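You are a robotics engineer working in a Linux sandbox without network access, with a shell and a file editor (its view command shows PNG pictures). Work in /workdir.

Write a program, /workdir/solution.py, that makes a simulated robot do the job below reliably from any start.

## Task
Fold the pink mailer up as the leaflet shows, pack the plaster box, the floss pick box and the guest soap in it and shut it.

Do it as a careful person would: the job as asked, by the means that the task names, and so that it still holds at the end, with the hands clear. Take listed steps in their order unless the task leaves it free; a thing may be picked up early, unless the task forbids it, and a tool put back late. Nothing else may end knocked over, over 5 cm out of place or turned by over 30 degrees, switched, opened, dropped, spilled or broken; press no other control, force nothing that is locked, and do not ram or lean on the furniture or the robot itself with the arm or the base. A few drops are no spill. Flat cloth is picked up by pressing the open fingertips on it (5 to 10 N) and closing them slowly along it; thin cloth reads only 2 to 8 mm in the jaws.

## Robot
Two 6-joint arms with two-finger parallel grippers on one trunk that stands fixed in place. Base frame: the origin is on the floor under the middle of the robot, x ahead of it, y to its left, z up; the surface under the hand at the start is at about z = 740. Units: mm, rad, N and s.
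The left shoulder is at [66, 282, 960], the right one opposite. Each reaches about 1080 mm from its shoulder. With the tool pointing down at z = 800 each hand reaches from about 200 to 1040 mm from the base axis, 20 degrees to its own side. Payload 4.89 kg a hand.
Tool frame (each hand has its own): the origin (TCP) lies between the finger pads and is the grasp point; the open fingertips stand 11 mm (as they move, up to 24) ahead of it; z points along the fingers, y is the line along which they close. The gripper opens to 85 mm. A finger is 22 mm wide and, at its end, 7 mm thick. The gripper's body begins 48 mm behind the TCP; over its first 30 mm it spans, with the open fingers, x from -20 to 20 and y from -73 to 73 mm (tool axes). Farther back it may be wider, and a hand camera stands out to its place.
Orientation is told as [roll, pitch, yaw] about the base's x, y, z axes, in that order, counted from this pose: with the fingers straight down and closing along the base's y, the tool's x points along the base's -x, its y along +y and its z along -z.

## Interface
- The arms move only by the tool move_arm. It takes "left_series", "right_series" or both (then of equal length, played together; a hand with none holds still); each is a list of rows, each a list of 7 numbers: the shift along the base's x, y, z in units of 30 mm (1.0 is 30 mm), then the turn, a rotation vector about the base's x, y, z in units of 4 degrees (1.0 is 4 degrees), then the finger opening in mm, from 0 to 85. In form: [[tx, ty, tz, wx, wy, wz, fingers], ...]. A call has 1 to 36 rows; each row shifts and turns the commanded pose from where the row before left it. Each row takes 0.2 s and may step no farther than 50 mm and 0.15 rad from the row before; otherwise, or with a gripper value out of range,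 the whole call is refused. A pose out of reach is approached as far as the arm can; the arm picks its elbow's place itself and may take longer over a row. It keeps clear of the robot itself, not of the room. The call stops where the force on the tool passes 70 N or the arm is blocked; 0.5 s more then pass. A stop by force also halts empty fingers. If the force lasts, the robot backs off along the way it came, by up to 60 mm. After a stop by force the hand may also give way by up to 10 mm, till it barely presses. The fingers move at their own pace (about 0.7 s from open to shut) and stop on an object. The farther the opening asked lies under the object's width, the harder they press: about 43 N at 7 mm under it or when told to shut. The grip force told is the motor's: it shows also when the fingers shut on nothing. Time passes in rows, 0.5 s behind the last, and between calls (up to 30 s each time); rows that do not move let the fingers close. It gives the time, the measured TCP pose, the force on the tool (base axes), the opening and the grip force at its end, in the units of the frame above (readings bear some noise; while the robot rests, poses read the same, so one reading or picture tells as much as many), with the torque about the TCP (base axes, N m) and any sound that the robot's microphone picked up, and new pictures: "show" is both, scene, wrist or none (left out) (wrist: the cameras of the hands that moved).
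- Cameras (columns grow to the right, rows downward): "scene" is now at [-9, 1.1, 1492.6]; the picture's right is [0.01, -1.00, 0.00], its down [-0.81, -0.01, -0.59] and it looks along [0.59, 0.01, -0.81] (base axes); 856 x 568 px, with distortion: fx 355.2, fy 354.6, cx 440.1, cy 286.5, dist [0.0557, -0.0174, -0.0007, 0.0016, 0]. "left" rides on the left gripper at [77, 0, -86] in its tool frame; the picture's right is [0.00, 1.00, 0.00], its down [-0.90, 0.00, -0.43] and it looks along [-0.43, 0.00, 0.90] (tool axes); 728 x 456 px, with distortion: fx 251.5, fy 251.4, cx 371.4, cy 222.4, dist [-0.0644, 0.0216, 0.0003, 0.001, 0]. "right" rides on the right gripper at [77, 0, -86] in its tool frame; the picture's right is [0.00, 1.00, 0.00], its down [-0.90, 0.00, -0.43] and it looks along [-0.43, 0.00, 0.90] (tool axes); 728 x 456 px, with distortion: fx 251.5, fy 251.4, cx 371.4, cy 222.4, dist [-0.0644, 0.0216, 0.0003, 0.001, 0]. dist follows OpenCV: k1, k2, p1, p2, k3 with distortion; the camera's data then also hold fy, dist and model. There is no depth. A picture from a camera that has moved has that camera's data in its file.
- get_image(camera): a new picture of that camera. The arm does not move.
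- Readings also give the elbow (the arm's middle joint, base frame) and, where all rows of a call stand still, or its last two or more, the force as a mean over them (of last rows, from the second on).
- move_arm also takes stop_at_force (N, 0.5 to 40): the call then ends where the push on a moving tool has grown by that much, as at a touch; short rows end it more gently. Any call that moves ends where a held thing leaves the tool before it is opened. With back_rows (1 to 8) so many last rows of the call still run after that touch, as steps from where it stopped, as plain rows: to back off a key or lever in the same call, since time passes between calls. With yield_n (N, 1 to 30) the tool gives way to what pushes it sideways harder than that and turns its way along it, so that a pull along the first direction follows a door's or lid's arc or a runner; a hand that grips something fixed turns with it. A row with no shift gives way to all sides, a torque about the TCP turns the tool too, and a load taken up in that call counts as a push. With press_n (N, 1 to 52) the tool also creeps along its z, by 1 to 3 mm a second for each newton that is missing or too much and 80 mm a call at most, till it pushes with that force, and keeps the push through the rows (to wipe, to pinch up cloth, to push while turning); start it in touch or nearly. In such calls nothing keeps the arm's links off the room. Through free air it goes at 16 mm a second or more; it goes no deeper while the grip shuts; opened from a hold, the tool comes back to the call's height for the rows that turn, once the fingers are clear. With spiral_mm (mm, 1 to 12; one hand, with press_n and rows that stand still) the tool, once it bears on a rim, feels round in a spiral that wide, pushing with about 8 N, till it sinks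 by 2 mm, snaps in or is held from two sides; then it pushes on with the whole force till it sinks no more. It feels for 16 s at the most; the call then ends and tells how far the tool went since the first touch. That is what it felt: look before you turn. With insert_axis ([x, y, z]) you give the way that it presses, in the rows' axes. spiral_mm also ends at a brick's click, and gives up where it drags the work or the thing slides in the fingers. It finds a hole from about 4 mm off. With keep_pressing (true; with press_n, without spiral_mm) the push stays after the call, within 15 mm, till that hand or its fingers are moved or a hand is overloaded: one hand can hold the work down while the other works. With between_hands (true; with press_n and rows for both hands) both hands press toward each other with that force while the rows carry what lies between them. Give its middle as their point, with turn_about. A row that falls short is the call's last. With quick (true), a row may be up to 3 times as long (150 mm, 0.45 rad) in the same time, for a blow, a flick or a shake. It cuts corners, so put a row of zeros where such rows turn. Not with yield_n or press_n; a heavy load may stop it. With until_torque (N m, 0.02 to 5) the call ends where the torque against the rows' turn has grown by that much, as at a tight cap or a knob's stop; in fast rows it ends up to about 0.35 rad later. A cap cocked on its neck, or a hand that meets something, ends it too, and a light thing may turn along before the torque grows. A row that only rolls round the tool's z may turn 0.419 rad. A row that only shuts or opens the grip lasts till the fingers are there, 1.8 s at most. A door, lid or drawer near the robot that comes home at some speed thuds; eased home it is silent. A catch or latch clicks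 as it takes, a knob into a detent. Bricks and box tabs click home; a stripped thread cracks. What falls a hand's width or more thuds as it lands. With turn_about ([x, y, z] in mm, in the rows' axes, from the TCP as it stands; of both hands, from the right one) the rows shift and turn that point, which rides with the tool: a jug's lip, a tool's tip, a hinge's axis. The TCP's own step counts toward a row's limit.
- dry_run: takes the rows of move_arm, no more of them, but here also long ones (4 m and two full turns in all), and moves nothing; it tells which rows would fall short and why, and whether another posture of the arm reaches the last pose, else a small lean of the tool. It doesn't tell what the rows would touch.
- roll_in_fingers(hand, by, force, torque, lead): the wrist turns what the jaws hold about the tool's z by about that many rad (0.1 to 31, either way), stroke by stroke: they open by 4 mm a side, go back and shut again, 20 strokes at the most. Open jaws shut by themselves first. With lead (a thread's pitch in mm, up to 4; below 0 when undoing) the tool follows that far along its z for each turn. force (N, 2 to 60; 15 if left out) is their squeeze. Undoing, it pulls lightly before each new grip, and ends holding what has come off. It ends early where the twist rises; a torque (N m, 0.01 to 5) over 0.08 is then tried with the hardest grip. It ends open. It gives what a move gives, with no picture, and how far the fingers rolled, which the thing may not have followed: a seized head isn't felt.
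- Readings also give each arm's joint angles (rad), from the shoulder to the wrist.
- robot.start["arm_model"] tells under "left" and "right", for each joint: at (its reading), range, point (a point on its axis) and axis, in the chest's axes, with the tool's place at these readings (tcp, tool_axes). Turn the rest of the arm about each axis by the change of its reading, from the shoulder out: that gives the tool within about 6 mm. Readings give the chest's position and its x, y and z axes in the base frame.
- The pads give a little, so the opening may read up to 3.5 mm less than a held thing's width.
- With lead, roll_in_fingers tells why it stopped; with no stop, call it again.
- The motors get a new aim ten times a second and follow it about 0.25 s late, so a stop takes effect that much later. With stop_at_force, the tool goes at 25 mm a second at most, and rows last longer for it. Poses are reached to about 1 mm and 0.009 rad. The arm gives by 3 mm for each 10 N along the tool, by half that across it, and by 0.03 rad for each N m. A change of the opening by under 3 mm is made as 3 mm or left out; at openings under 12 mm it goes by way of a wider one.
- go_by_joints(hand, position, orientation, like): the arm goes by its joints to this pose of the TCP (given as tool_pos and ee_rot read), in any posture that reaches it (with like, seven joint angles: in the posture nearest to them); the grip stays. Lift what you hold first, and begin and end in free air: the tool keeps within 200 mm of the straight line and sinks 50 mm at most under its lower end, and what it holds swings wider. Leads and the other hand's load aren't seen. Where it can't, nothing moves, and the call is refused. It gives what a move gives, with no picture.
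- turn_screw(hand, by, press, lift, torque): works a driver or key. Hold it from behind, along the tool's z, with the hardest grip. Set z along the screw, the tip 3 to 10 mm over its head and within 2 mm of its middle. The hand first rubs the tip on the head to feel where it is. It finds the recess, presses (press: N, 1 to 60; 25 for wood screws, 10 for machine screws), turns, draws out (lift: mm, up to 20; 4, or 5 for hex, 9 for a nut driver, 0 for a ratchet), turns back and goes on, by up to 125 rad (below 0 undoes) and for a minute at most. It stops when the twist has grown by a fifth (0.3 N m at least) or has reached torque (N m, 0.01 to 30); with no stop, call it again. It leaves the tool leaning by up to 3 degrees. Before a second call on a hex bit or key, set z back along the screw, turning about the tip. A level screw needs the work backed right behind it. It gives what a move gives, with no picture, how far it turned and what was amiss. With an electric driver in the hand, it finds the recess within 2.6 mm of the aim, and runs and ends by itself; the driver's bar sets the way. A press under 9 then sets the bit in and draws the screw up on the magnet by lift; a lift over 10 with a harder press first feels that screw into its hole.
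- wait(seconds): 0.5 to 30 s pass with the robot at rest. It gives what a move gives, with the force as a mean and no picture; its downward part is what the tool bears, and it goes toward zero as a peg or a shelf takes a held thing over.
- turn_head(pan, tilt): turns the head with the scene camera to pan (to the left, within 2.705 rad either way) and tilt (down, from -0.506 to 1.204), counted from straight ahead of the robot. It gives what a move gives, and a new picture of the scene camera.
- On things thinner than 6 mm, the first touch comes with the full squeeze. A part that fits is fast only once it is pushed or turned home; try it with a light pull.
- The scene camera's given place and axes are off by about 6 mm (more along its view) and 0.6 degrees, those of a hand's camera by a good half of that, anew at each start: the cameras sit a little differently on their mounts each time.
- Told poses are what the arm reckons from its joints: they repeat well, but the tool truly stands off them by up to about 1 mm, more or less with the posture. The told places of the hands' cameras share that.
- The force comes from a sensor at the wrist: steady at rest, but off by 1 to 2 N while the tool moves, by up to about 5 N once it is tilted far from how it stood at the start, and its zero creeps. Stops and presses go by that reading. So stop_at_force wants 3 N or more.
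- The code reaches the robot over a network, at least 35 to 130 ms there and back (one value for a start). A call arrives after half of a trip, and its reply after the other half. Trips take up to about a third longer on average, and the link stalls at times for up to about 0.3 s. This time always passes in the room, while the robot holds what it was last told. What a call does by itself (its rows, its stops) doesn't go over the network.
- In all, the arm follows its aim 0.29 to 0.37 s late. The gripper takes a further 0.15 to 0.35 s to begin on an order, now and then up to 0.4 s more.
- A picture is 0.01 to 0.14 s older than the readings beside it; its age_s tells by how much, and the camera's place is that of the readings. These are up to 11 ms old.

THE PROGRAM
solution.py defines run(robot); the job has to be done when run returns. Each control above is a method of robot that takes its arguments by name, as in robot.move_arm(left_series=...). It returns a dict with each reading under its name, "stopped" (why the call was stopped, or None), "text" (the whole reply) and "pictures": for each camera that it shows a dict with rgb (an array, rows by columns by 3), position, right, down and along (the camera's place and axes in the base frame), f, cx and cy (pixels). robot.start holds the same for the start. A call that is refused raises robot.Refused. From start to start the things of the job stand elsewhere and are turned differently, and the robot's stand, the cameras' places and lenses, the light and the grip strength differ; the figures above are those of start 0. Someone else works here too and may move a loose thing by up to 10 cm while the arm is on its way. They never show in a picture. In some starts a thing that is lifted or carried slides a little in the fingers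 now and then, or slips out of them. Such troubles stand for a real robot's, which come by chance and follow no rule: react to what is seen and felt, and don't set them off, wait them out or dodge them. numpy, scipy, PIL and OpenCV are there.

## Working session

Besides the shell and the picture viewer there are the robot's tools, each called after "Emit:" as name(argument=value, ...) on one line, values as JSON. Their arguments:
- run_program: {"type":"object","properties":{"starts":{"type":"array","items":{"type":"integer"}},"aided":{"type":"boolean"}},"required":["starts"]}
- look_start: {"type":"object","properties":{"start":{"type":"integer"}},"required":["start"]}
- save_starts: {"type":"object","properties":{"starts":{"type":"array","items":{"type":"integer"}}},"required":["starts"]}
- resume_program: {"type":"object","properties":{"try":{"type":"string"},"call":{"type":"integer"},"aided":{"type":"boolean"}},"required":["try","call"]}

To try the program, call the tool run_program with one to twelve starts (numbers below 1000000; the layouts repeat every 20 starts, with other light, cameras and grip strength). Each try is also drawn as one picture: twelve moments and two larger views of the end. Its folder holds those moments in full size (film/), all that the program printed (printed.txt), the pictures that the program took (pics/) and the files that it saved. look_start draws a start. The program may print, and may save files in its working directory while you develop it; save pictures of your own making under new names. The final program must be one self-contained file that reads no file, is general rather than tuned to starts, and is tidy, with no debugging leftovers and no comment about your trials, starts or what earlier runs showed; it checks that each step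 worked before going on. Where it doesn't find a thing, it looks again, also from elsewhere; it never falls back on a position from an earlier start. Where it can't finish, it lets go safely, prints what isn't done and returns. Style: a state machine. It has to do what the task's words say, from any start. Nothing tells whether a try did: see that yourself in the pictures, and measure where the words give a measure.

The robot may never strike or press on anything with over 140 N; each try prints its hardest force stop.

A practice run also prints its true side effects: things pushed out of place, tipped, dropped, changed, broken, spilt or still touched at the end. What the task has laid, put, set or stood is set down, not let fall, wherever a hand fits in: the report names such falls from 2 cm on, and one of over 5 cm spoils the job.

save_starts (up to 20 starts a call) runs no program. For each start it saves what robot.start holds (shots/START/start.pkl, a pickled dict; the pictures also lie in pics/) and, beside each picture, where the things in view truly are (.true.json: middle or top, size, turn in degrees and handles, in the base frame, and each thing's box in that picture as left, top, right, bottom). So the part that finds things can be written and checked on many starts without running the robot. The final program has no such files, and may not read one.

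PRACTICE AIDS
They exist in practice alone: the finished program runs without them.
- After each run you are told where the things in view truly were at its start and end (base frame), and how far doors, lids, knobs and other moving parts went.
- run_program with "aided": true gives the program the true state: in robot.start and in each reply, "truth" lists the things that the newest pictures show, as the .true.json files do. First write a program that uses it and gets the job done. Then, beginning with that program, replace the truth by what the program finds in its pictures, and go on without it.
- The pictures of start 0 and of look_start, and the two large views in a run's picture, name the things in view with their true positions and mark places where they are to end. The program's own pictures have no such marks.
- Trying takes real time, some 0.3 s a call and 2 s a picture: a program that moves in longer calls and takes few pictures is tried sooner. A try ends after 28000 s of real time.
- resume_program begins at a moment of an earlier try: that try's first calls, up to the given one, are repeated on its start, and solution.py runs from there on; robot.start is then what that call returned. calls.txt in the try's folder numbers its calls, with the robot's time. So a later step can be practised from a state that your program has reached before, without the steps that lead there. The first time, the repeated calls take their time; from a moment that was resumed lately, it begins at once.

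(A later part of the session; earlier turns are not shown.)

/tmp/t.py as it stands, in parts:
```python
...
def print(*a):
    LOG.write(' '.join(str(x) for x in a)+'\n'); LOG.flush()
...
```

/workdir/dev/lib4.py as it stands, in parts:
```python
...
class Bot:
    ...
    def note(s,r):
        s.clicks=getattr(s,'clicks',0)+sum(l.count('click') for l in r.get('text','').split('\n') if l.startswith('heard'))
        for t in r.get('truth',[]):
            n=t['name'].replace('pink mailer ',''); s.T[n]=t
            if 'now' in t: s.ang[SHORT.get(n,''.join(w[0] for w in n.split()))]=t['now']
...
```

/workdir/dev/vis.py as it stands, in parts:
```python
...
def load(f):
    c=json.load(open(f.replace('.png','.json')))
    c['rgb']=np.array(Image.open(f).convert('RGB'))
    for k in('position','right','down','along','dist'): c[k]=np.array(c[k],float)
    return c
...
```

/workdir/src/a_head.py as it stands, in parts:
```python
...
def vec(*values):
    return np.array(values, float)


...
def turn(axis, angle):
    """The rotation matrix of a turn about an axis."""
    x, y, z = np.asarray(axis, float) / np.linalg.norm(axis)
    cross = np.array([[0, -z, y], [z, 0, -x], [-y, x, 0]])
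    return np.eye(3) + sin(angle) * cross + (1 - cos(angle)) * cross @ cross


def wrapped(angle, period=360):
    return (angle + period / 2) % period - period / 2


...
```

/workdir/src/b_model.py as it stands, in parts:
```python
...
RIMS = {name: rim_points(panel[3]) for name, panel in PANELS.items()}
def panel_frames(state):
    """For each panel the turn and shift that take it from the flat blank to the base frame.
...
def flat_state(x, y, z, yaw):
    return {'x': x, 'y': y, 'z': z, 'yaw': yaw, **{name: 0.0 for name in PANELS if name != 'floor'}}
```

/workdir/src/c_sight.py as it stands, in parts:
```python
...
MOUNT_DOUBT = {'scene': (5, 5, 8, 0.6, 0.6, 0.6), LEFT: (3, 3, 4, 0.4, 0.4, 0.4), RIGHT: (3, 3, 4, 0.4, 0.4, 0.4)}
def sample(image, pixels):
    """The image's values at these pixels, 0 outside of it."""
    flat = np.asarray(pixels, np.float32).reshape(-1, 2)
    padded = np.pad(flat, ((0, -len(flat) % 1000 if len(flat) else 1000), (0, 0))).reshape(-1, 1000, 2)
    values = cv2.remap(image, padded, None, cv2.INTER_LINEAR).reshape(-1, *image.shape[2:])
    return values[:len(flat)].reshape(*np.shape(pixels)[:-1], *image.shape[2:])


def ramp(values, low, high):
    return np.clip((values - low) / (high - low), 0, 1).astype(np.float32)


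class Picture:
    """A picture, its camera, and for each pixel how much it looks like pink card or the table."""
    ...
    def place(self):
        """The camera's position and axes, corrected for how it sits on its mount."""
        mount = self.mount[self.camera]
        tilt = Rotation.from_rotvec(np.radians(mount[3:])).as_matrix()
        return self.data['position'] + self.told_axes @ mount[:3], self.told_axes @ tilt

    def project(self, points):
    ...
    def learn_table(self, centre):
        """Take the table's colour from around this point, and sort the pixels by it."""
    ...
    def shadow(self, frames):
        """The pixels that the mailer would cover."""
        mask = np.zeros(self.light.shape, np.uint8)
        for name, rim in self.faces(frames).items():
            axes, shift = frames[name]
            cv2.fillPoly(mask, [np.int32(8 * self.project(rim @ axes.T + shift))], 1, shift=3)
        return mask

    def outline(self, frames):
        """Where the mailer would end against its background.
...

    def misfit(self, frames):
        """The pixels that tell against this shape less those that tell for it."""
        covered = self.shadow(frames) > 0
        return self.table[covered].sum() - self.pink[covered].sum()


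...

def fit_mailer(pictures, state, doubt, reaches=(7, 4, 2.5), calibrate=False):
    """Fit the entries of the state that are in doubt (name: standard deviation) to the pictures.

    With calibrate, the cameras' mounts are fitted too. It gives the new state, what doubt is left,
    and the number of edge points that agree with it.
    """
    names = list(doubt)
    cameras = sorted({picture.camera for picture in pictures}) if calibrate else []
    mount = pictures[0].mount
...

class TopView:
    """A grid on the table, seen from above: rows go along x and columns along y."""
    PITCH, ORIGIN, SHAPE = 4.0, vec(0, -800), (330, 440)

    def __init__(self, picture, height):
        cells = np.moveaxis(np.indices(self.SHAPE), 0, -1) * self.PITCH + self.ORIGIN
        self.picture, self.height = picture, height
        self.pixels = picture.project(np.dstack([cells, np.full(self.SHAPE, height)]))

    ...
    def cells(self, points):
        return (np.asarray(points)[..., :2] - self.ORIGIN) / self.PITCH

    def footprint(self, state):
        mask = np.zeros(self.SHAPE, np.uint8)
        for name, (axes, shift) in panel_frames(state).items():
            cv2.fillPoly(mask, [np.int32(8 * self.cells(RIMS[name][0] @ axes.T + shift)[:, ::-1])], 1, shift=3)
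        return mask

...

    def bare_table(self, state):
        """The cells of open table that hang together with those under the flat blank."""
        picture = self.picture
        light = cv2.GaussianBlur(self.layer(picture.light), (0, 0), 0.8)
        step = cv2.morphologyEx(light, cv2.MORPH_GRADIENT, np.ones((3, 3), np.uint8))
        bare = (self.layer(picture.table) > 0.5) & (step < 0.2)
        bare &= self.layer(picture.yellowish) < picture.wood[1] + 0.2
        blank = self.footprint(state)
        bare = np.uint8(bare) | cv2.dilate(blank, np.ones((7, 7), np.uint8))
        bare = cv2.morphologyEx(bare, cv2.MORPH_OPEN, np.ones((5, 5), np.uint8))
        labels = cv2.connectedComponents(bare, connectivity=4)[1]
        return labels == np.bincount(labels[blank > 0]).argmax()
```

View /tmp/g.png

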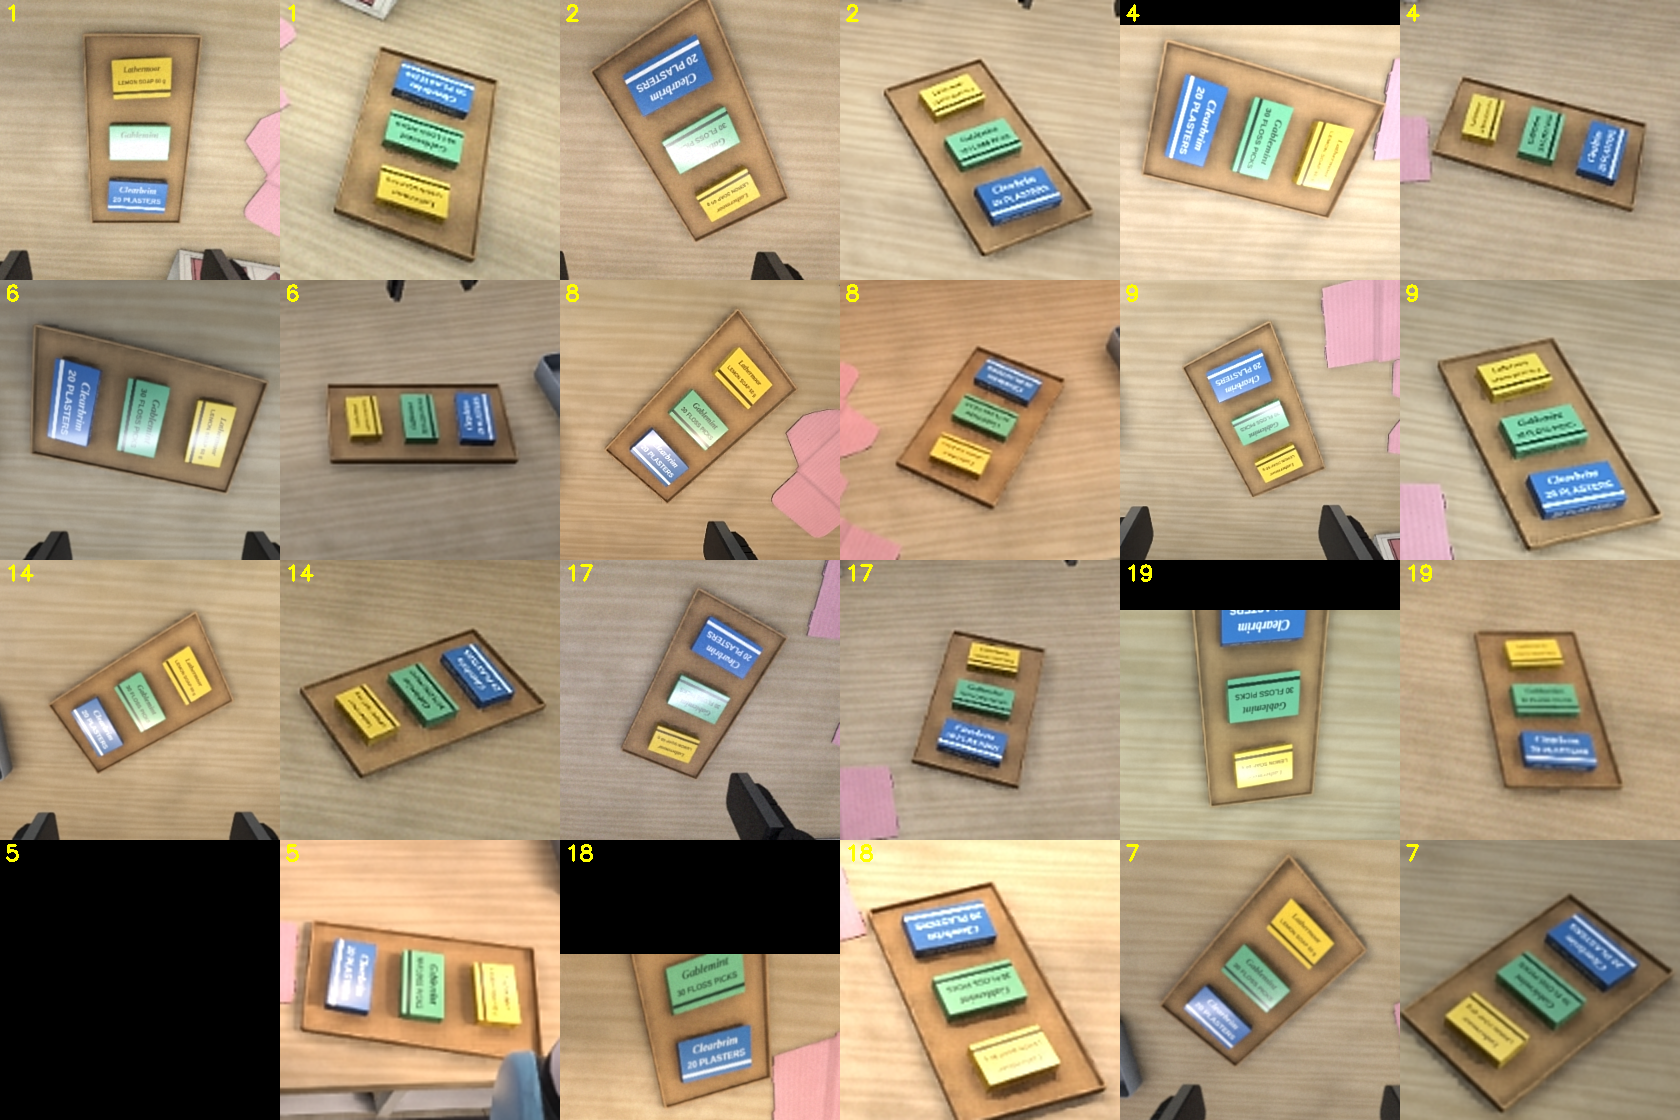

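```bash
cd /workdir && python3 - <<'E'
p='src/c_sight.py'; s=open(p).read()
s=s.replace('''    def misfit(self, frames):
        """The pixels that tell against this shape less those that tell for it."""
        covered = self.shadow(frames) > 0
        return self.table[covered].sum() - self.pink[covered].sum()
''','''    def votes(self, frames):
        """How many points of the outline are seen to be right, and how many to be wrong."""
        _, _, pixels, out, scale = self.outline(frames)
        pink_in, table_in = (sample(layer, pixels - out * (1.5 + 2 * scale[:, None]))
                             for layer in (self.pink, self.table))
        pink_out, table_out = (sample(layer, pixels + out * (1.5 + 4 * scale[:, None]))
                               for layer in (self.pink, self.table))
        return vec((pink_in * table_out).sum(), (table_in + pink_in * pink_out).sum())

    def misfit(self, frames):
        """The pixels that tell against this shape less those that tell for it."""
        covered = self.shadow(frames) > 0
        return self.table[covered].sum() - self.pink[covered].sum()

    def coloured(self, colour):
        """How much each pixel has this colour."""
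        warm = self.yellowish - self.wood[1]
        cool = self.wood[0] - self.rosy - warm
        lit = ramp(self.light - self.wood[2], -1.9, -1.5)
        return lit * {'blue': ramp(cool, 0.2, 0.35) * ramp(warm, -0.22, -0.32),
                      'green': ramp(cool, 0.22, 0.38) * ramp(warm, -0.2, -0.1),
                      'yellow': ramp(cool, -0.14, -0.07) * ramp(warm, 0.33, 0.48)}[colour]

    def unlike(self, points):
        """How much each pixel differs from the colour at these points; shade counts for nothing."""
        pixels = self.project(points)
        seen = sample(self.light, pixels) > self.wood[2] - 1.3
        if not seen.any():
            return np.zeros_like(self.light)
        rosy, yellowish, light = (layer - np.median(sample(layer, pixels)[seen])
                                  for layer in (self.rosy, self.yellowish, self.light))
        return ramp(np.hypot(rosy + yellowish, yellowish) + np.maximum(light - 0.15, 0), 0.12, 0.4)
''')
a=s.index('class TopView:')
s=s[:a]+'''def fit_block(picture, size, foot, reach):
    """Fit a lying block within reach of where its foot's middle is thought to be.

    It gives the foot's middle, the yaw of the long side and how well the outline matches (0 to 1).
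    """
    ring = np.array([turn(Z, angle) @ X * radius for angle in range(0, 360, 6) for radius in (40, 52, 58)])
    thing = picture.unlike(foot + ring)
    corners = np.array([(i / 2, j / 2, k) for i in (-1, 1) for j in (-1, 1) for k in (0, 1)]) * size
    scale = picture.data['f'] / np.linalg.norm(foot - picture.place()[0])
    yaw, match = 0.0, 0.0
    for span, pitch, yaws in ((reach, 4, range(0, 180, 9)), (4, 1.5, range(-6, 7, 3)), (1.5, 0.5, range(-2, 3))):
        offsets = np.arange(-span, span + 0.1, pitch)
        shifts = np.array([(i, j, 0) for i in offsets for j in offsets])
        trials = []
        for trial in yaw + np.array(yaws):
            points = foot + corners @ turn(Z, trial).T
            hull = points[cv2.convexHull(np.float32(picture.project(points)), returnPoints=False)[:, 0]]
            rim = np.concatenate([np.linspace(a, b, int(np.linalg.norm(b - a) / 4) + 2)[1:-1]
                                  for a, b in zip(hull, np.roll(hull, -1, 0))])
            way = np.gradient(np.pad(picture.project(rim), ((1, 1), (0, 0)), 'wrap'), axis=0)[1:-1]
            margin = way[:, ::-1] * (1, -1) / np.linalg.norm(way, axis=1)[:, None] * (0.8 + 0.8 * pitch * scale)
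            pixels = picture.project(rim + shifts[:, None])
            score = (sample(thing, pixels - margin) - sample(thing, pixels + margin)).mean(1)
            trials.append((score.max(), trial, foot + shifts[score.argmax()]))
        score, yaw, foot = max(trials, key=lambda entry: entry[0])
        match = max(match, score)
    return foot, wrapped(yaw, 180), match


def colour_share(picture, colour, size, foot, yaw):
    """How much of a block's top has this colour."""
    top = np.array([(i, j, 1) for i in np.linspace(-0.45, 0.45, 15) for j in np.linspace(-0.42, 0.42, 9)]) * size
    return sample(picture.coloured(colour), picture.project(foot + top @ turn(Z, yaw).T)).mean()


'''+s[a:]
a=s.index('    def bare_table')
s=s[:a]+'''    def find_patch(self, colour):
        """The middle of the best patch of this colour that is about the size of a good, or None."""
        share = self.layer(self.picture.coloured(colour))
        radius = self.PITCH * np.hypot(*(np.indices((37, 37)) - 18))
        disc, ring = (np.float32(part / part.sum()) for part in (radius < 26, (radius > 58) & (radius < 72)))
        ground = self.layer(np.maximum(self.picture.table, self.picture.pink))
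        score = (cv2.filter2D(share, -1, disc) - 2 * cv2.filter2D(share, -1, ring)) * cv2.filter2D(ground, -1, ring)
        cell = np.unravel_index(score.argmax(), self.SHAPE)
        return self.ORIGIN + self.PITCH * vec(*cell) if score[cell] > 0.1 else None

    def bare_table(self, state):
        """The cells of open table that hang together with those under the flat blank."""
        picture = self.picture
        light = cv2.GaussianBlur(self.layer(picture.light), (0, 0), 0.8)
        step = cv2.morphologyEx(light, cv2.MORPH_GRADIENT, np.ones((3, 3), np.uint8))
        bare = (self.layer(picture.table) > 0.5) & (step < 0.2)
        bare &= self.layer(picture.yellowish) < picture.wood[1] + 0.13
        blank = self.footprint(state)
        bare = np.uint8(bare) | cv2.dilate(blank, np.ones((5, 5), np.uint8))
        bare = cv2.morphologyEx(bare, cv2.MORPH_CLOSE, np.ones((2, 2), np.uint8), anchor=(0, 0))
        bare = cv2.morphologyEx(bare, cv2.MORPH_OPEN, np.ones((9, 9), np.uint8))
        labels = cv2.connectedComponents(bare, connectivity=4)[1]
        return labels == np.bincount(labels[blank > 0]).argmax()

'''
s=s.replace("        bare = cv2.morphologyEx(bare, cv2.MORPH_CLOSE, np.ones((2, 2), np.uint8), anchor=(0, 0))\n","")
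open(p,'w').write(s)
E
cat > src/d_room.py <<'E'

# ---------------------------------------------------------------- room on the table

# What each part of the work needs, with the mailer square to the robot: the corners of the area in
# which the arms reach it, the patches (u from, u to, v from, v to) that must lie on the table, and
# those that must be clear of other things.
CROSS = [(-139, 139, -152, 152), (-62, 62, -260, 260)]
NEEDS = {
    'flap': ([(310, 100), (570, 100), (570, 340), (310, 340)], [(-62, 365, -175, 100)],
             CROSS + [(139, 258, -155, 155), (258, 329, -83, 83), (329, 362, -75, -20)]),
    'front': ([(400, 100), (640, 100), (640, 330), (500, 330), (440, 240), (400, 200)], [(-168, 62, -85, 0)],
              CROSS + [(139, 175, -155, 155)]),
    'fold': ([(435, 180), (540, 180), (555, 240), (545, 285), (515, 325), (485, 325), (460, 260), (435, 215)],
             [(-65, 62, -295, 295)], CROSS + [(-32, 14, -296, 296), (139, 255, -60, 270)])}
HANDIEST = vec(500, 245)


def patch_points(patches):
    return np.array([(u, v) for u0, u1, v0, v1 in patches
                     for u in np.linspace(u0, u1, 2 + (u1 - u0) // 20) for v in np.linspace(v0, v1, 2 + (v1 - v0) // 20)])


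class Room:
    """A map of the table: where its front edge runs and where other things stand."""

    def __init__(self, view, state):
        self.view = view
        bare = view.bare_table(state)
        x, y = np.moveaxis(np.indices(view.SHAPE), 0, -1).transpose(2, 0, 1) * view.PITCH + view.ORIGIN[:, None, None]
        columns = bare.any(0)
        first, across = x[bare.argmax(0), 0][columns], y[0, columns]
        lines = [((np.abs(first - slope * across - start) < 5).sum(), start, slope)
                 for slope in np.arange(-0.3, 0.3, 0.005) for start in (first - slope * across)[::6]]
        _, start, slope = max(lines)
        self.inland = np.float32(x - start - slope * y)
        clear = np.uint8(bare | (self.inland < 24))
        self.clearance = view.PITCH * (cv2.distanceTransform(clear, cv2.DIST_L2, 5)
                                       - cv2.distanceTransform(1 - clear, cv2.DIST_L2, 5))

    def value(self, layer, points):
        return sample(layer, self.view.cells(points)[..., ::-1])

    def margin(self, need, centres):
        """By how much the mailer, with its middle at each of these places, has what is needed."""
        area, on_table, clear = NEEDS[need]
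        reach = [cv2.pointPolygonTest(np.float32(area), tuple(centre), True) for centre in centres]
        return np.min([reach, self.value(self.inland, centres[:, None] + patch_points(on_table)).min(1),
                       self.value(self.clearance, centres[:, None] + patch_points(clear)).min(1)], 0)

    def best_site(self, needs):
        """The best place for the first need, one that also meets the next if there is any."""
        centres = np.array([(x, y) for x in range(310, 641, 5) for y in range(100, 341, 5)], float)
        margin = self.margin(needs[0], centres)
        for need in needs[1:]:
            joint = np.minimum(margin, self.margin(need, centres))
            if joint.max() < 10:
                break
            margin = joint
        return centres[(np.minimum(margin, 22) - 0.03 * np.linalg.norm(centres - HANDIEST, axis=1)).argmax()]

    def route(self, state, site):
        """Poses (x, y, yaw) on a way that slides the mailer to the site, clear of other things."""
        rim = np.concatenate([RIMS[name][0][::3] @ axes.T + shift
                              for name, (axes, shift) in panel_frames({**state, 'x': 0, 'y': 0, 'z': 0, 'yaw': 0}).items()])
        rim = rim[rim[:, 2] < 40] @ (1, 1j, 0)
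        start, goal = vec(state['x'], state['y'], wrapped(state['yaw'])), vec(*site, 0)
        best = (np.inf, None)
        for dx in range(-120, 121, 30):
            for dy in range(-120, 121, 30):
                for share in (0, 0.5, 1):
                    via = vec(*((start + goal)[:2] / 2 + (dx, dy)), share * start[2])
                    poses = np.r_[np.linspace(start, via, 9)[1:], np.linspace(via, goal, 9)[1:]]
                    points = poses[:, :2] @ (1, 1j) + np.exp(1j * np.radians(poses[:, 2])) * rim[:, None]
                    gap = self.value(self.clearance, np.stack([points.real, points.imag], -1)).min(0)
                    gap = np.minimum(gap, self.value(self.inland, poses) - 55)
                    cost = (np.maximum(20 - gap, 0) ** 2).sum() + sum(
                        np.linalg.norm((b - a) * (1, 1, 4)) for a, b in ((start, via), (via, goal)))
                    best = min(best, (cost, [via, goal]), key=lambda entry: entry[0])
        return best[1]

E
cat > /tmp/t6.py <<'E'
import sys,json,pickle,time
from PIL import Image
exec(''.join(open('/workdir/src/'+f).read() for f in('a_head.py','b_model.py','c_sight.py','d_room.py')))
np.set_printoptions(precision=1,suppress=True,linewidth=200)
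tiles=[]
for s in range(20):
    r=pickle.load(open(f'/workdir/shots/{s}/start.pkl','rb'))
    T={t['name']:t for t in json.load(open(f'/workdir/shots/{s}/pics/000_scene.true.json'))['things']}; m=T['pink mailer']
    mount={k:np.zeros(6) for k in MOUNT_DOUBT}; t0=time.time()
    P={k:Picture(k,v,mount).learn_table(vec(550,100,740)) for k,v in r['pictures'].items()}
    st,d,n2=fit_mailer(list(P.values()),flat_state(*m['centre'][:2],740,m['yaw']+90),dict(x=.5,y=.5,yaw=.3),reaches=(25,16,9,4,2.5),calibrate=True)
    tv=TopView(P['scene'],740); room=Room(tv,st); out='%2d edge %d'%(s,-room.value(room.inland,vec(0,250)[None])[0])
    im=tv.layer(np.asarray(P['scene'].data['rgb'])).copy(); bad=(room.clearance<0)|(room.inland<0); im[bad]=im[bad]//2+np.uint8([0,0,110])
    needs=['flap','front','fold']
    for i,need in enumerate(needs):
        here=vec(st['x'],st['y'])
        if abs(st['yaw'])<3 and room.margin(need,here[None])[0]>3: continue
        site=room.best_site(needs[i:]); rt=room.route(st,site)
        out+=' | %s %s m%.0f via%s'%(need,site,room.margin(need,site[None])[0],rt[0].round())
        for q,col in zip(rt,((90,90,90),((255,0,0),(0,160,0),(255,255,0))[i])):
            cs,_=cv2.findContours(tv.footprint(flat_state(q[0],q[1],0,q[2])) if need=='flap' else tv.footprint({**flat_state(q[0],q[1],0,q[2]),'back':58}),0,1); cv2.drawContours(im,cs,-1,col,1)
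        st.update(x=site[0],y=site[1],yaw=0,back=58)
    out+=' %.1fs\n   '%(time.time()-t0)
    for nm,col in(('plaster box','blue'),('floss pick box','green'),('guest soap','yellow')):
        t=T[nm]; size=np.array(t['size']); c=TopView(P['scene'],757).find_patch(col)
        if c is None: out+=' NONE'; continue
        f,yaw,mt=fit_block(P['scene'],size,vec(*c,744),20)
        out+=' %s s%s%+.0f %.2f/%.2f'%(col[0],f[:2]-t['centre'][:2],wrapped(yaw-t['yaw'],180),mt,colour_share(P['scene'],col,size,f,yaw))
        px=P['right'].project(f)
        if 40<px[1]<300:
            f,yaw,mt=fit_block(P['right'],size,f,16); out+=' r%s%+.0f %.2f/%.2f'%(f[:2]-t['centre'][:2],wrapped(yaw-t['yaw'],180),mt,colour_share(P['right'],col,size,f,yaw))
    print(out)
    im=im[30:290,30:420][::-1,::-1].copy(); cv2.putText(im,str(s),(5,20),0,0.7,(255,255,0),2); tiles.append(im)
Image.fromarray(np.vstack([np.hstack(tiles[i*4:i*4+4]) for i in range(5)])).save('/tmp/m.png')
E
python3 /tmp/t6.py
```

```text
 0 edge 276 | flap [460. 230.] m16 via[483. 270.   0.] 0.6s
    b s[2.5 1. ]-1 0.96/0.81 r[-0.5  4. ]-1 0.96/0.53 g s[2.  1.5]+0 1.00/0.95 r[-0.5  4. ]-1 0.98/0.84 y s[1. 2.]-2 0.93/0.98 r[-1.  4.]-1 0.90/0.99
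 1 edge 280 | flap [470. 255.] m16 via[472. 277. -14.] | fold [500. 295.] m23 via[485. 275.   0.] 0.6s
    b s[3.5 0. ]+2 0.83/0.79 r[1.5 0.5]+1 0.96/0.76 g s[1.5 0. ]+0 0.94/0.94 r[0. 1.]+0 0.94/0.11 y s[1.5 1. ]+1 0.99/0.92 r[-2.5  1.5]+0 0.93/1.00
 2 edge 280 | flap [460. 245.] m14 via[469. 299.  -7.] 0.5s
    b s[0.5 1. ]+0 1.00/0.89 r[-1.  3.]+0 0.94/0.86 g s[1.5 0.5]+1 0.99/0.92 r[-0.5  1. ]+0 0.98/0.33 y s[-0.5  1.5]+0 0.96/0.77 r[-0.5  1.5]+0 0.98/0.63
 3 edge 278 | flap [470. 230.] m24 via[486. 241. -23.] 0.5s
    b s[2. 0.]+0 1.00/0.83 r[-1.   1.5]-1 0.96/0.83 g s[1. 1.]+0 0.98/0.95 y s[0. 2.]-1 0.97/0.92
 4 edge 328 | flap [510. 275.] m11 via[493. 300.   4.] 0.5s
    b s[2. 0.]+2 0.96/0.86 r[-1.   0.5]+0 0.91/0.74 g s[2.5 0. ]+0 0.96/0.95 r[0. 2.]+0 0.92/0.92 y s[0.5 0. ]-1 0.95/0.91 r[-1.   1.5]+0 0.95/0.45
 5 edge 228 | flap [420. 190.] m19 via[418. 195.  -0.] | fold [500. 245.] m43 via[460. 218.   0.] 0.6s
    b s[ 0.5 -0.5]+0 0.92/0.40 g s[ 0.5 -1.5]-1 0.99/0.96 y s[-1.  0.]+0 0.94/0.15
 6 edge 282 | flap [480. 235.] m22 via[482. 186. -19.] 0.6s
    b s[2. 0.]+0 0.98/0.73 r[-2.5  1. ]-1 0.99/0.49 g s[2. 0.]-1 0.95/0.91 r[-2.   1.5]-1 0.91/0.57 y s[1.5 0.5]+0 0.98/0.96 r[-1.  2.]+0 0.93/0.10
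 7 edge 376 | flap [555. 245.] m15 via[551. 251.  10.] | fold [500. 270.] m22 via[528. 258.   0.] 0.6s
    b s[0.5 0. ]-1 0.92/0.73 r[ 2.5 -1. ]+0 0.92/0.27 g s[-0.5  1. ]+0 0.96/0.95 r[ 0. -1.]+0 0.99/0.87 y s[0. 1.]-1 0.98/0.91 r[-2.  2.]-1 0.97/0.97
 8 edge 326 | flap [510. 115.] m15 via[506.  97. -18.] | fold [500. 240.] m26 via[505. 178.   0.] 0.6s
    b s[ 2. -1.]-1 0.91/0.80 r[-0.5  1. ]+0 0.99/0.36 g s[1.5 0. ]+2 0.89/0.91 r[0. 1.]+0 0.97/0.66 y s[0.5 1. ]+0 0.97/0.86 r[-1.5  2.5]+0 0.93/0.99
 9 edge 276 | flap [480. 245.] m22 via[449. 217.   6.] 0.6s
    b s[2.5 0.5]+0 0.96/0.90 r[1.  2.5]+0 0.87/0.71 g s[3. 1.]+1 0.99/0.97 r[1.5 3. ]+0 0.98/0.65 y s[2. 2.]+0 1.00/0.98 r[1. 4.]+0 0.98/0.99
10 edge 228 | flap [415. 190.] m13 via[411. 199.  -0.] | fold [460. 230.] m15 via[438. 210.   0.] 0.6s
    b s[2.  1.5]+1 0.99/0.85 r[0. 1.]-1 0.84/0.76 g s[2.  1.5]+0 1.00/0.96 y s[2.  1.5]+1 1.00/0.94
11 edge 228 | flap [400. 285.] m22 via[394. 270.  -0.] | front [500. 245.] m47 via[450. 265.   0.] 0.6s
    b s[4.  0.5]-1 0.97/0.34 g s[4. 0.]-1 0.97/0.91 y s[3.  0.5]+0 0.97/0.99 r[-1.5  3. ]+0 0.91/0.90
12 edge 277 | flap [495. 245.] m24 via[464. 180.  22.] 0.5s
    b s[0.5 0.5]+0 0.98/0.82 r[-1.5  2.5]+0 0.93/0.77 g s[1. 1.]+0 0.96/0.94 y s[-1.  1.]+0 0.90/0.10
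13 edge 228 | flap [405. 270.] m24 via[404. 255. -16.] | front [500. 290.] m22 via[452. 280.   0.] 0.6s
    b s[0.  1.5]+1 0.93/0.84 g s[0. 1.]+0 1.00/0.98 y s[-1.5  1. ]-1 1.00/1.00
14 edge 420 | flap [505. 245.] m23 via[528. 254.  13.] | front [610. 245.] m22 via[528. 245.   0.] | fold [510. 245.] m25 via[530. 245.   0.] 0.8s
    b s[0. 1.]-1 0.98/0.81 r[-1.5  0.5]+0 0.99/0.15 g s[-1.   1.5]-1 0.83/0.94 r[-2.  1.]+0 1.00/0.66 y s[0.5 1. ]-1 0.99/0.91 r[-1.  2.]+0 0.90/0.96
15 edge 276 | flap [455. 240.] m11 via[454. 191.  17.] 0.6s
    b s[1.5 0. ]-1 0.96/0.43 g s[0.5 1. ]+0 1.00/0.94 y s[0. 0.]-1 0.97/0.99 r[-1.   2.5]+0 0.93/0.92
16 edge 276 | flap [465. 210.] m21 via[448. 205.  -7.] 0.5s
    b s[3.5 1.5]+0 0.98/0.79 r[-1.5  2. ]-1 1.00/0.77 g s[2.5 1. ]+0 0.95/0.91 y s[2. 1.]+0 0.97/0.35
17 edge 326 | front [520. 245.] m26 via[488. 190.  -1.] 0.5s
    b s[2.  0.5]+1 0.97/0.76 r[-1.5  3. ]+0 0.95/0.76 g s[1.  0.5]+1 0.97/0.91 r[-1.  2.]+0 0.96/0.26 y s[0.5 1. ]+3 0.92/0.97 r[0.  2.5]+0 0.97/0.91
18 edge 332 | flap [525. 245.] m21 via[538. 250.   8.] 0.5s
    b s[3.5 2.5]+1 0.93/0.62 r[-2.5  3. ]+0 0.90/0.85 g s[3. 2.]+0 0.97/0.85 NONE
19 edge 328 | flap [515. 290.] m24 via[505. 253.   2.] 0.5s
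    b s[0. 2.]+0 0.96/0.82 g s[0.5 1. ]+0 1.00/0.94 r[-2.5  1. ]+0 0.97/1.00 y s[0.  1.5]-3 0.96/0.99 r[-1.5  0.5]-1 0.98/0.15
```

View /tmp/m.png

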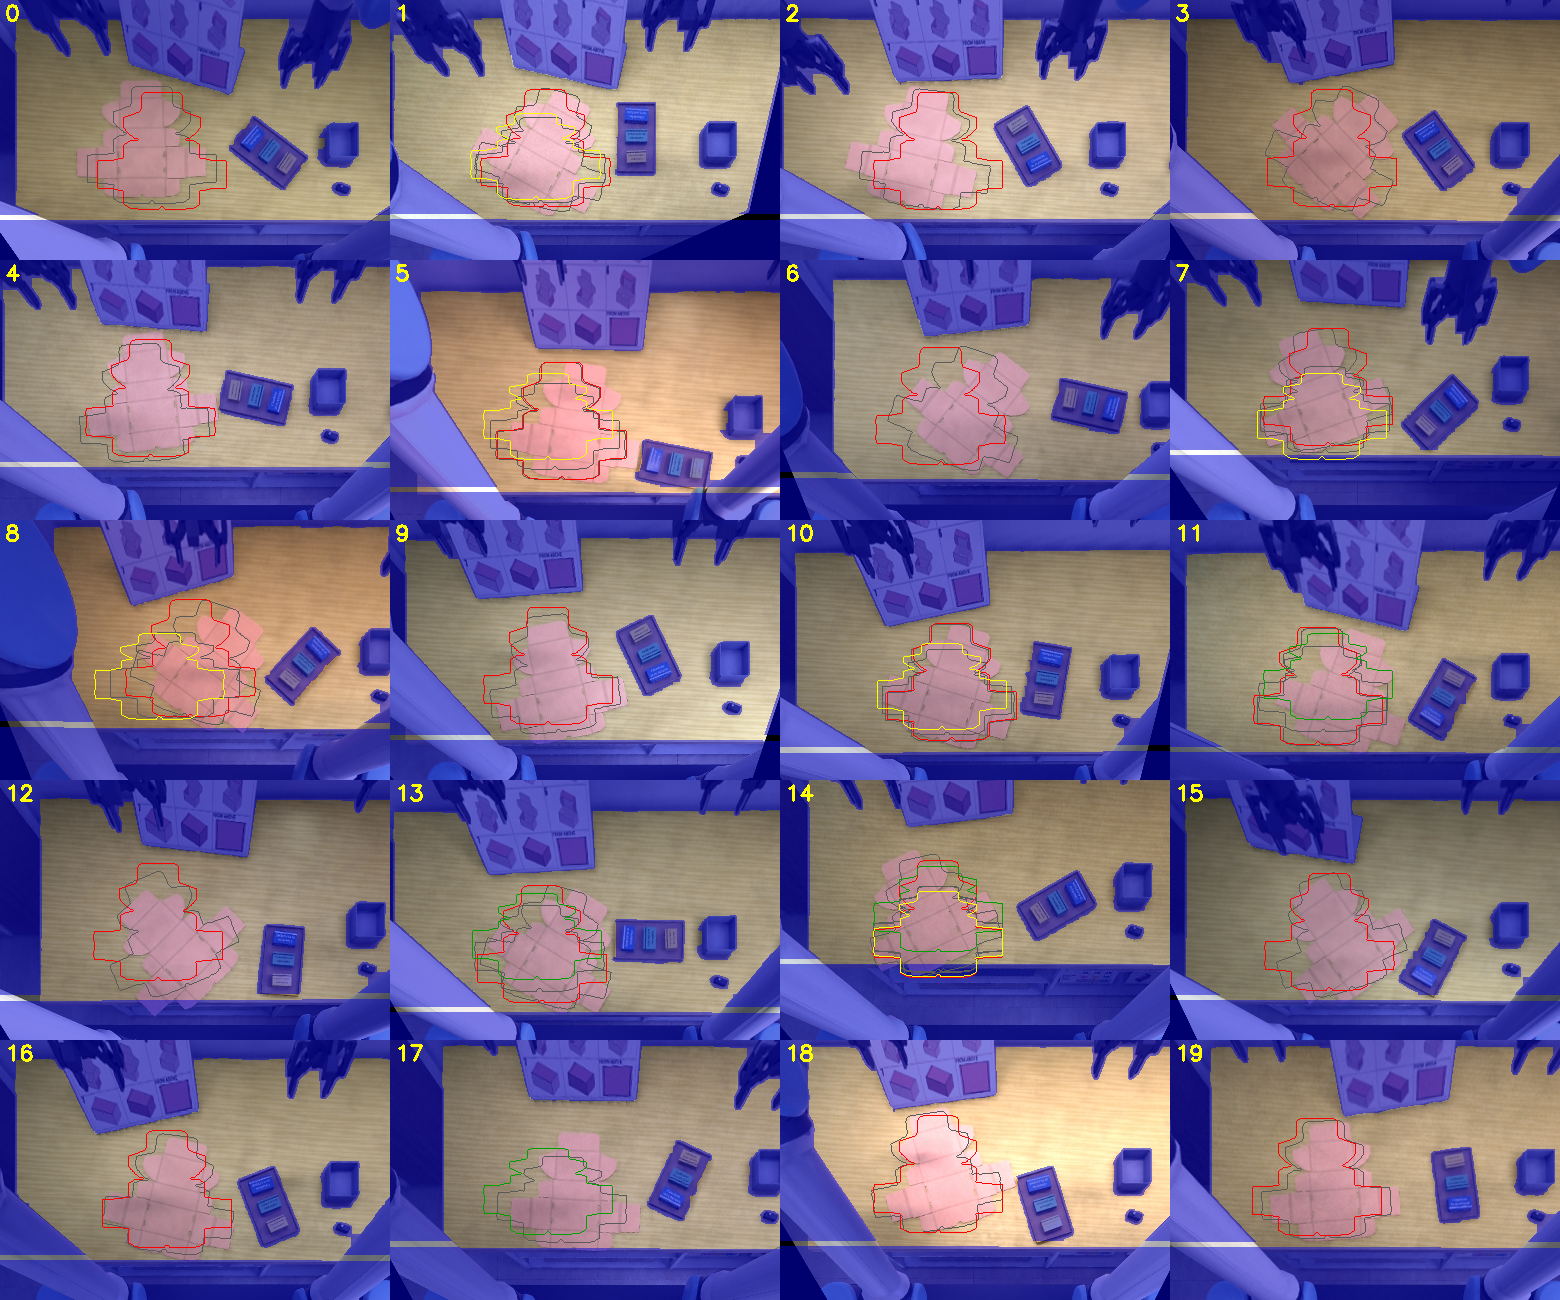

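```bash
cd /workdir && ls -la . src dev && cat src/a_head.py src/b_model.py
```

```text
.:
total 60
drwxr-xr-x  9 agent agent  4096 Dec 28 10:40 .
drwxr-xr-x 22 root  root   4096 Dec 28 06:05 ..
drwx------  3 agent agent  4096 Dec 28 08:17 .config
drwxr-xr-x  2 agent agent  4096 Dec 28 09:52 dev
drwxr-xr-x  2 agent agent  4096 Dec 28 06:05 pics
drwxr-xr-x 41 agent agent  4096 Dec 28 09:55 runs
drwxr-xr-x 22 agent agent  4096 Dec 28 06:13 shots
-rw-r--r--  1 agent agent 18551 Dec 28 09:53 solution.py
drwxr-xr-x  2 agent agent  4096 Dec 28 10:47 src
drwxr-xr-x  3 agent agent  4096 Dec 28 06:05 start0

dev:
total 112
drwxr-xr-x 2 agent agent 4096 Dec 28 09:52 .
drwxr-xr-x 9 agent agent 4096 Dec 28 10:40 ..
-rw-r--r-- 1 agent agent 1609 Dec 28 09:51 clear.py
-rw-r--r-- 1 agent agent 4335 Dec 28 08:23 e13.py
-rw-r--r-- 1 agent agent 5967 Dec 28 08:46 e14.py
-rw-r--r-- 1 agent agent 9500 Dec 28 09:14 e15.py
-rw-r--r-- 1 agent agent 9868 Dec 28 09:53 e16.py
-rw-r--r-- 1 agent agent 3829 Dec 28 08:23 fake.py
-rw-r--r-- 1 agent agent 1767 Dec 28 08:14 kin.py
-rwxr-xr-x 1 agent agent  235 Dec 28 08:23 last.sh
-rw-r--r-- 1 agent agent 1182 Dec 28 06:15 lib0.py
-rw-r--r-- 1 agent agent 3277 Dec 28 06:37 lib1.py
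-rw-r--r-- 1 agent agent 6624 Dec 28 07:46 lib2.py
-rw-r--r-- 1 agent agent 7004 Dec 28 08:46 lib3.py
-rw-r--r-- 1 agent agent 8683 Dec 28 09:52 lib4.py
-rw-r--r-- 1 agent agent 1457 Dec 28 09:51 model.py
-rw-r--r-- 1 agent agent  625 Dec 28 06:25 mont.py
-rw-r--r-- 1 agent agent  911 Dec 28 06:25 vis.py

src:
total 44
drwxr-xr-x 2 agent agent  4096 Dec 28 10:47 .
drwxr-xr-x 9 agent agent  4096 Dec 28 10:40 ..
-rw-r--r-- 1 agent agent  1644 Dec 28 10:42 a_head.py
-rw-r--r-- 1 agent agent  3367 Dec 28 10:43 b_model.py
-rw-r--r-- 1 agent agent 17293 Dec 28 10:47 c_sight.py
-rw-r--r-- 1 agent agent  4620 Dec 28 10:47 d_room.py
"""Fold a roll-end mailer, pack three goods in it and shut it.

The program is a state machine (see STATES at the end). Most places are given in the mailer's
frame: the origin lies on the table under the middle of its floor, u points to the lid, v to the
left and w up. Lengths are in mm and angles in degrees.
"""
import cv2
import numpy as np
from scipy.spatial.transform import Rotation

X, Y, Z = np.eye(3)
LEFT, RIGHT = 'left', 'right'
HANDS = (LEFT, RIGHT)
SIDE = {LEFT: 1, RIGHT: -1}
DOWN = np.diag([-1.0, 1.0, -1.0])
TABLE_GUESS = 740.0


class Trouble(Exception):
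    """A step cannot be finished."""


# ---------------------------------------------------------------- geometry

def vec(*values):
    return np.array(values, float)


def sin(angle):
    return np.sin(np.radians(angle))


def cos(angle):
    return np.cos(np.radians(angle))


def turn(axis, angle):
    """The rotation matrix of a turn about an axis."""
    x, y, z = np.asarray(axis, float) / np.linalg.norm(axis)
    cross = np.array([[0, -z, y], [z, 0, -x], [-y, x, 0]])
    return np.eye(3) + sin(angle) * cross + (1 - cos(angle)) * cross @ cross


def wrapped(angle, period=360):
    return (angle + period / 2) % period - period / 2


def attitude(yaw=0, lean_u=0, lean_v=0):
    """Tool axes: fingers down, turned by yaw, then the wrist leant over towards +u and +v."""
    axes = turn(Z, yaw) @ DOWN
    lean = np.hypot(lean_u, lean_v)
    return axes if lean < 1e-6 else turn([-lean_v, lean_u, 0], lean) @ axes


def tip_ahead(opening):
    """How far the fingertips stand ahead of the TCP."""
    return np.sqrt(57.5 ** 2 - (opening / 2 - 5.5) ** 2) - 33


# ---------------------------------------------------------------- the mailer

CARD = 3.0


def mirrored(half, signs=(1, -1)):
    return half + [(signs[0] * u, signs[1] * v) for u, v in half[::-1]]


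def mailer_panels():
    """name: (parent, point on the crease, axis of the crease, outline in the flat blank)."""
    panels = {
        'floor': (None, None, None, mirrored([(-61.5, 98.5), (61.5, 98.5)])),
        'front': ('floor', (-61.5, 0), (0, 1),
                  mirrored([(-128, 0), (-131, 8), (-139, 11), (-139, 95), (-61.5, 95)])),
        'back': ('floor', (61.5, 0), (0, -1), mirrored([(61.5, 95), (138.5, 95)])),
        'lid': ('back', (138.5, 0), (0, -1), mirrored([(138.5, 87), (258, 87)])),
        'flap': ('lid', (258, 0), (0, -1),
                 mirrored([(258, 83), (307, 83), (318, 79.5), (325.5, 72), (329, 61)]))}
    ear = [(63.5, 95), (63.5, 148), (67.5, 152), (120, 152), (134, 127), (136.5, 95)]
    wing = [(140, 87), (145, 110), (158, 127), (175, 144), (190, 155), (227, 155), (251, 87)]
    wall = mirrored([(62.5, 98.5), (62.5, 175.5)], (-1, 1))
    ridge = mirrored([(58.5, 175.5), (58.5, 181.5)], (-1, 1))
    lining = mirrored([(58.5, 181.5), (55, 256.5), (44, 256.5), (43, 259), (22, 259), (21, 256.5)], (-1, 1))
    for hand, side in SIDE.items():
        for name, parent, crease, outline in (
                ('back ear', 'back', 95, ear),
                ('front ear', 'front', 95, [(-u, v) for u, v in ear]),
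                ('wing', 'lid', 87, wing),
                ('wall', 'floor', 98.5, wall),
                ('ridge', hand + ' wall', 175.5, ridge),
                ('lining', hand + ' ridge', 181.5, lining)):
            panels[hand + ' ' + name] = (parent, (0, side * crease), (side, 0),
                                         [(u, side * v) for u, v in outline])
    return panels


def rim_points(outline, pitch=4.0):
    """Points all round an outline, with the way along it and the way out of it at each."""
    corners = np.array(outline, float)
    points, ways = [], []
    for a, b in zip(corners, np.roll(corners, -1, 0)):
        length = np.linalg.norm(b - a)
        if length > 0.1:
            count = max(1, round(length / pitch))
            points += [a + (b - a) * (i + 0.5) / count for i in range(count)]
            ways += [(b - a) / length] * count
    points, ways = np.pad(points, ((0, 0), (0, 1))), np.pad(ways, ((0, 0), (0, 1)))
    sense = np.sign(np.cross(points, ways)[:, 2].sum())
    return points + Z * CARD / 2, ways, sense * np.cross(ways, Z)


PANELS = mailer_panels()
RIMS = {name: rim_points(panel[3]) for name, panel in PANELS.items()}


def panel_frames(state):
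    """For each panel the turn and shift that take it from the flat blank to the base frame.

    A state holds the place of the floor (x, y, z, yaw) and the angles of the creases.
    """
    frames = {'floor': (turn(Z, state['yaw']), vec(state['x'], state['y'], state['z']))}
    for name, (parent, point, axis, _) in PANELS.items():
        if parent:
            axes, shift = frames[parent]
            fold, point = turn([*axis, 0], state[name]), vec(*point, CARD / 2)
            frames[name] = (axes @ fold, shift + axes @ (point - fold @ point))
    return frames


def flat_state(x, y, z, yaw):
    return {'x': x, 'y': y, 'z': z, 'yaw': yaw, **{name: 0.0 for name in PANELS if name != 'floor'}}
```

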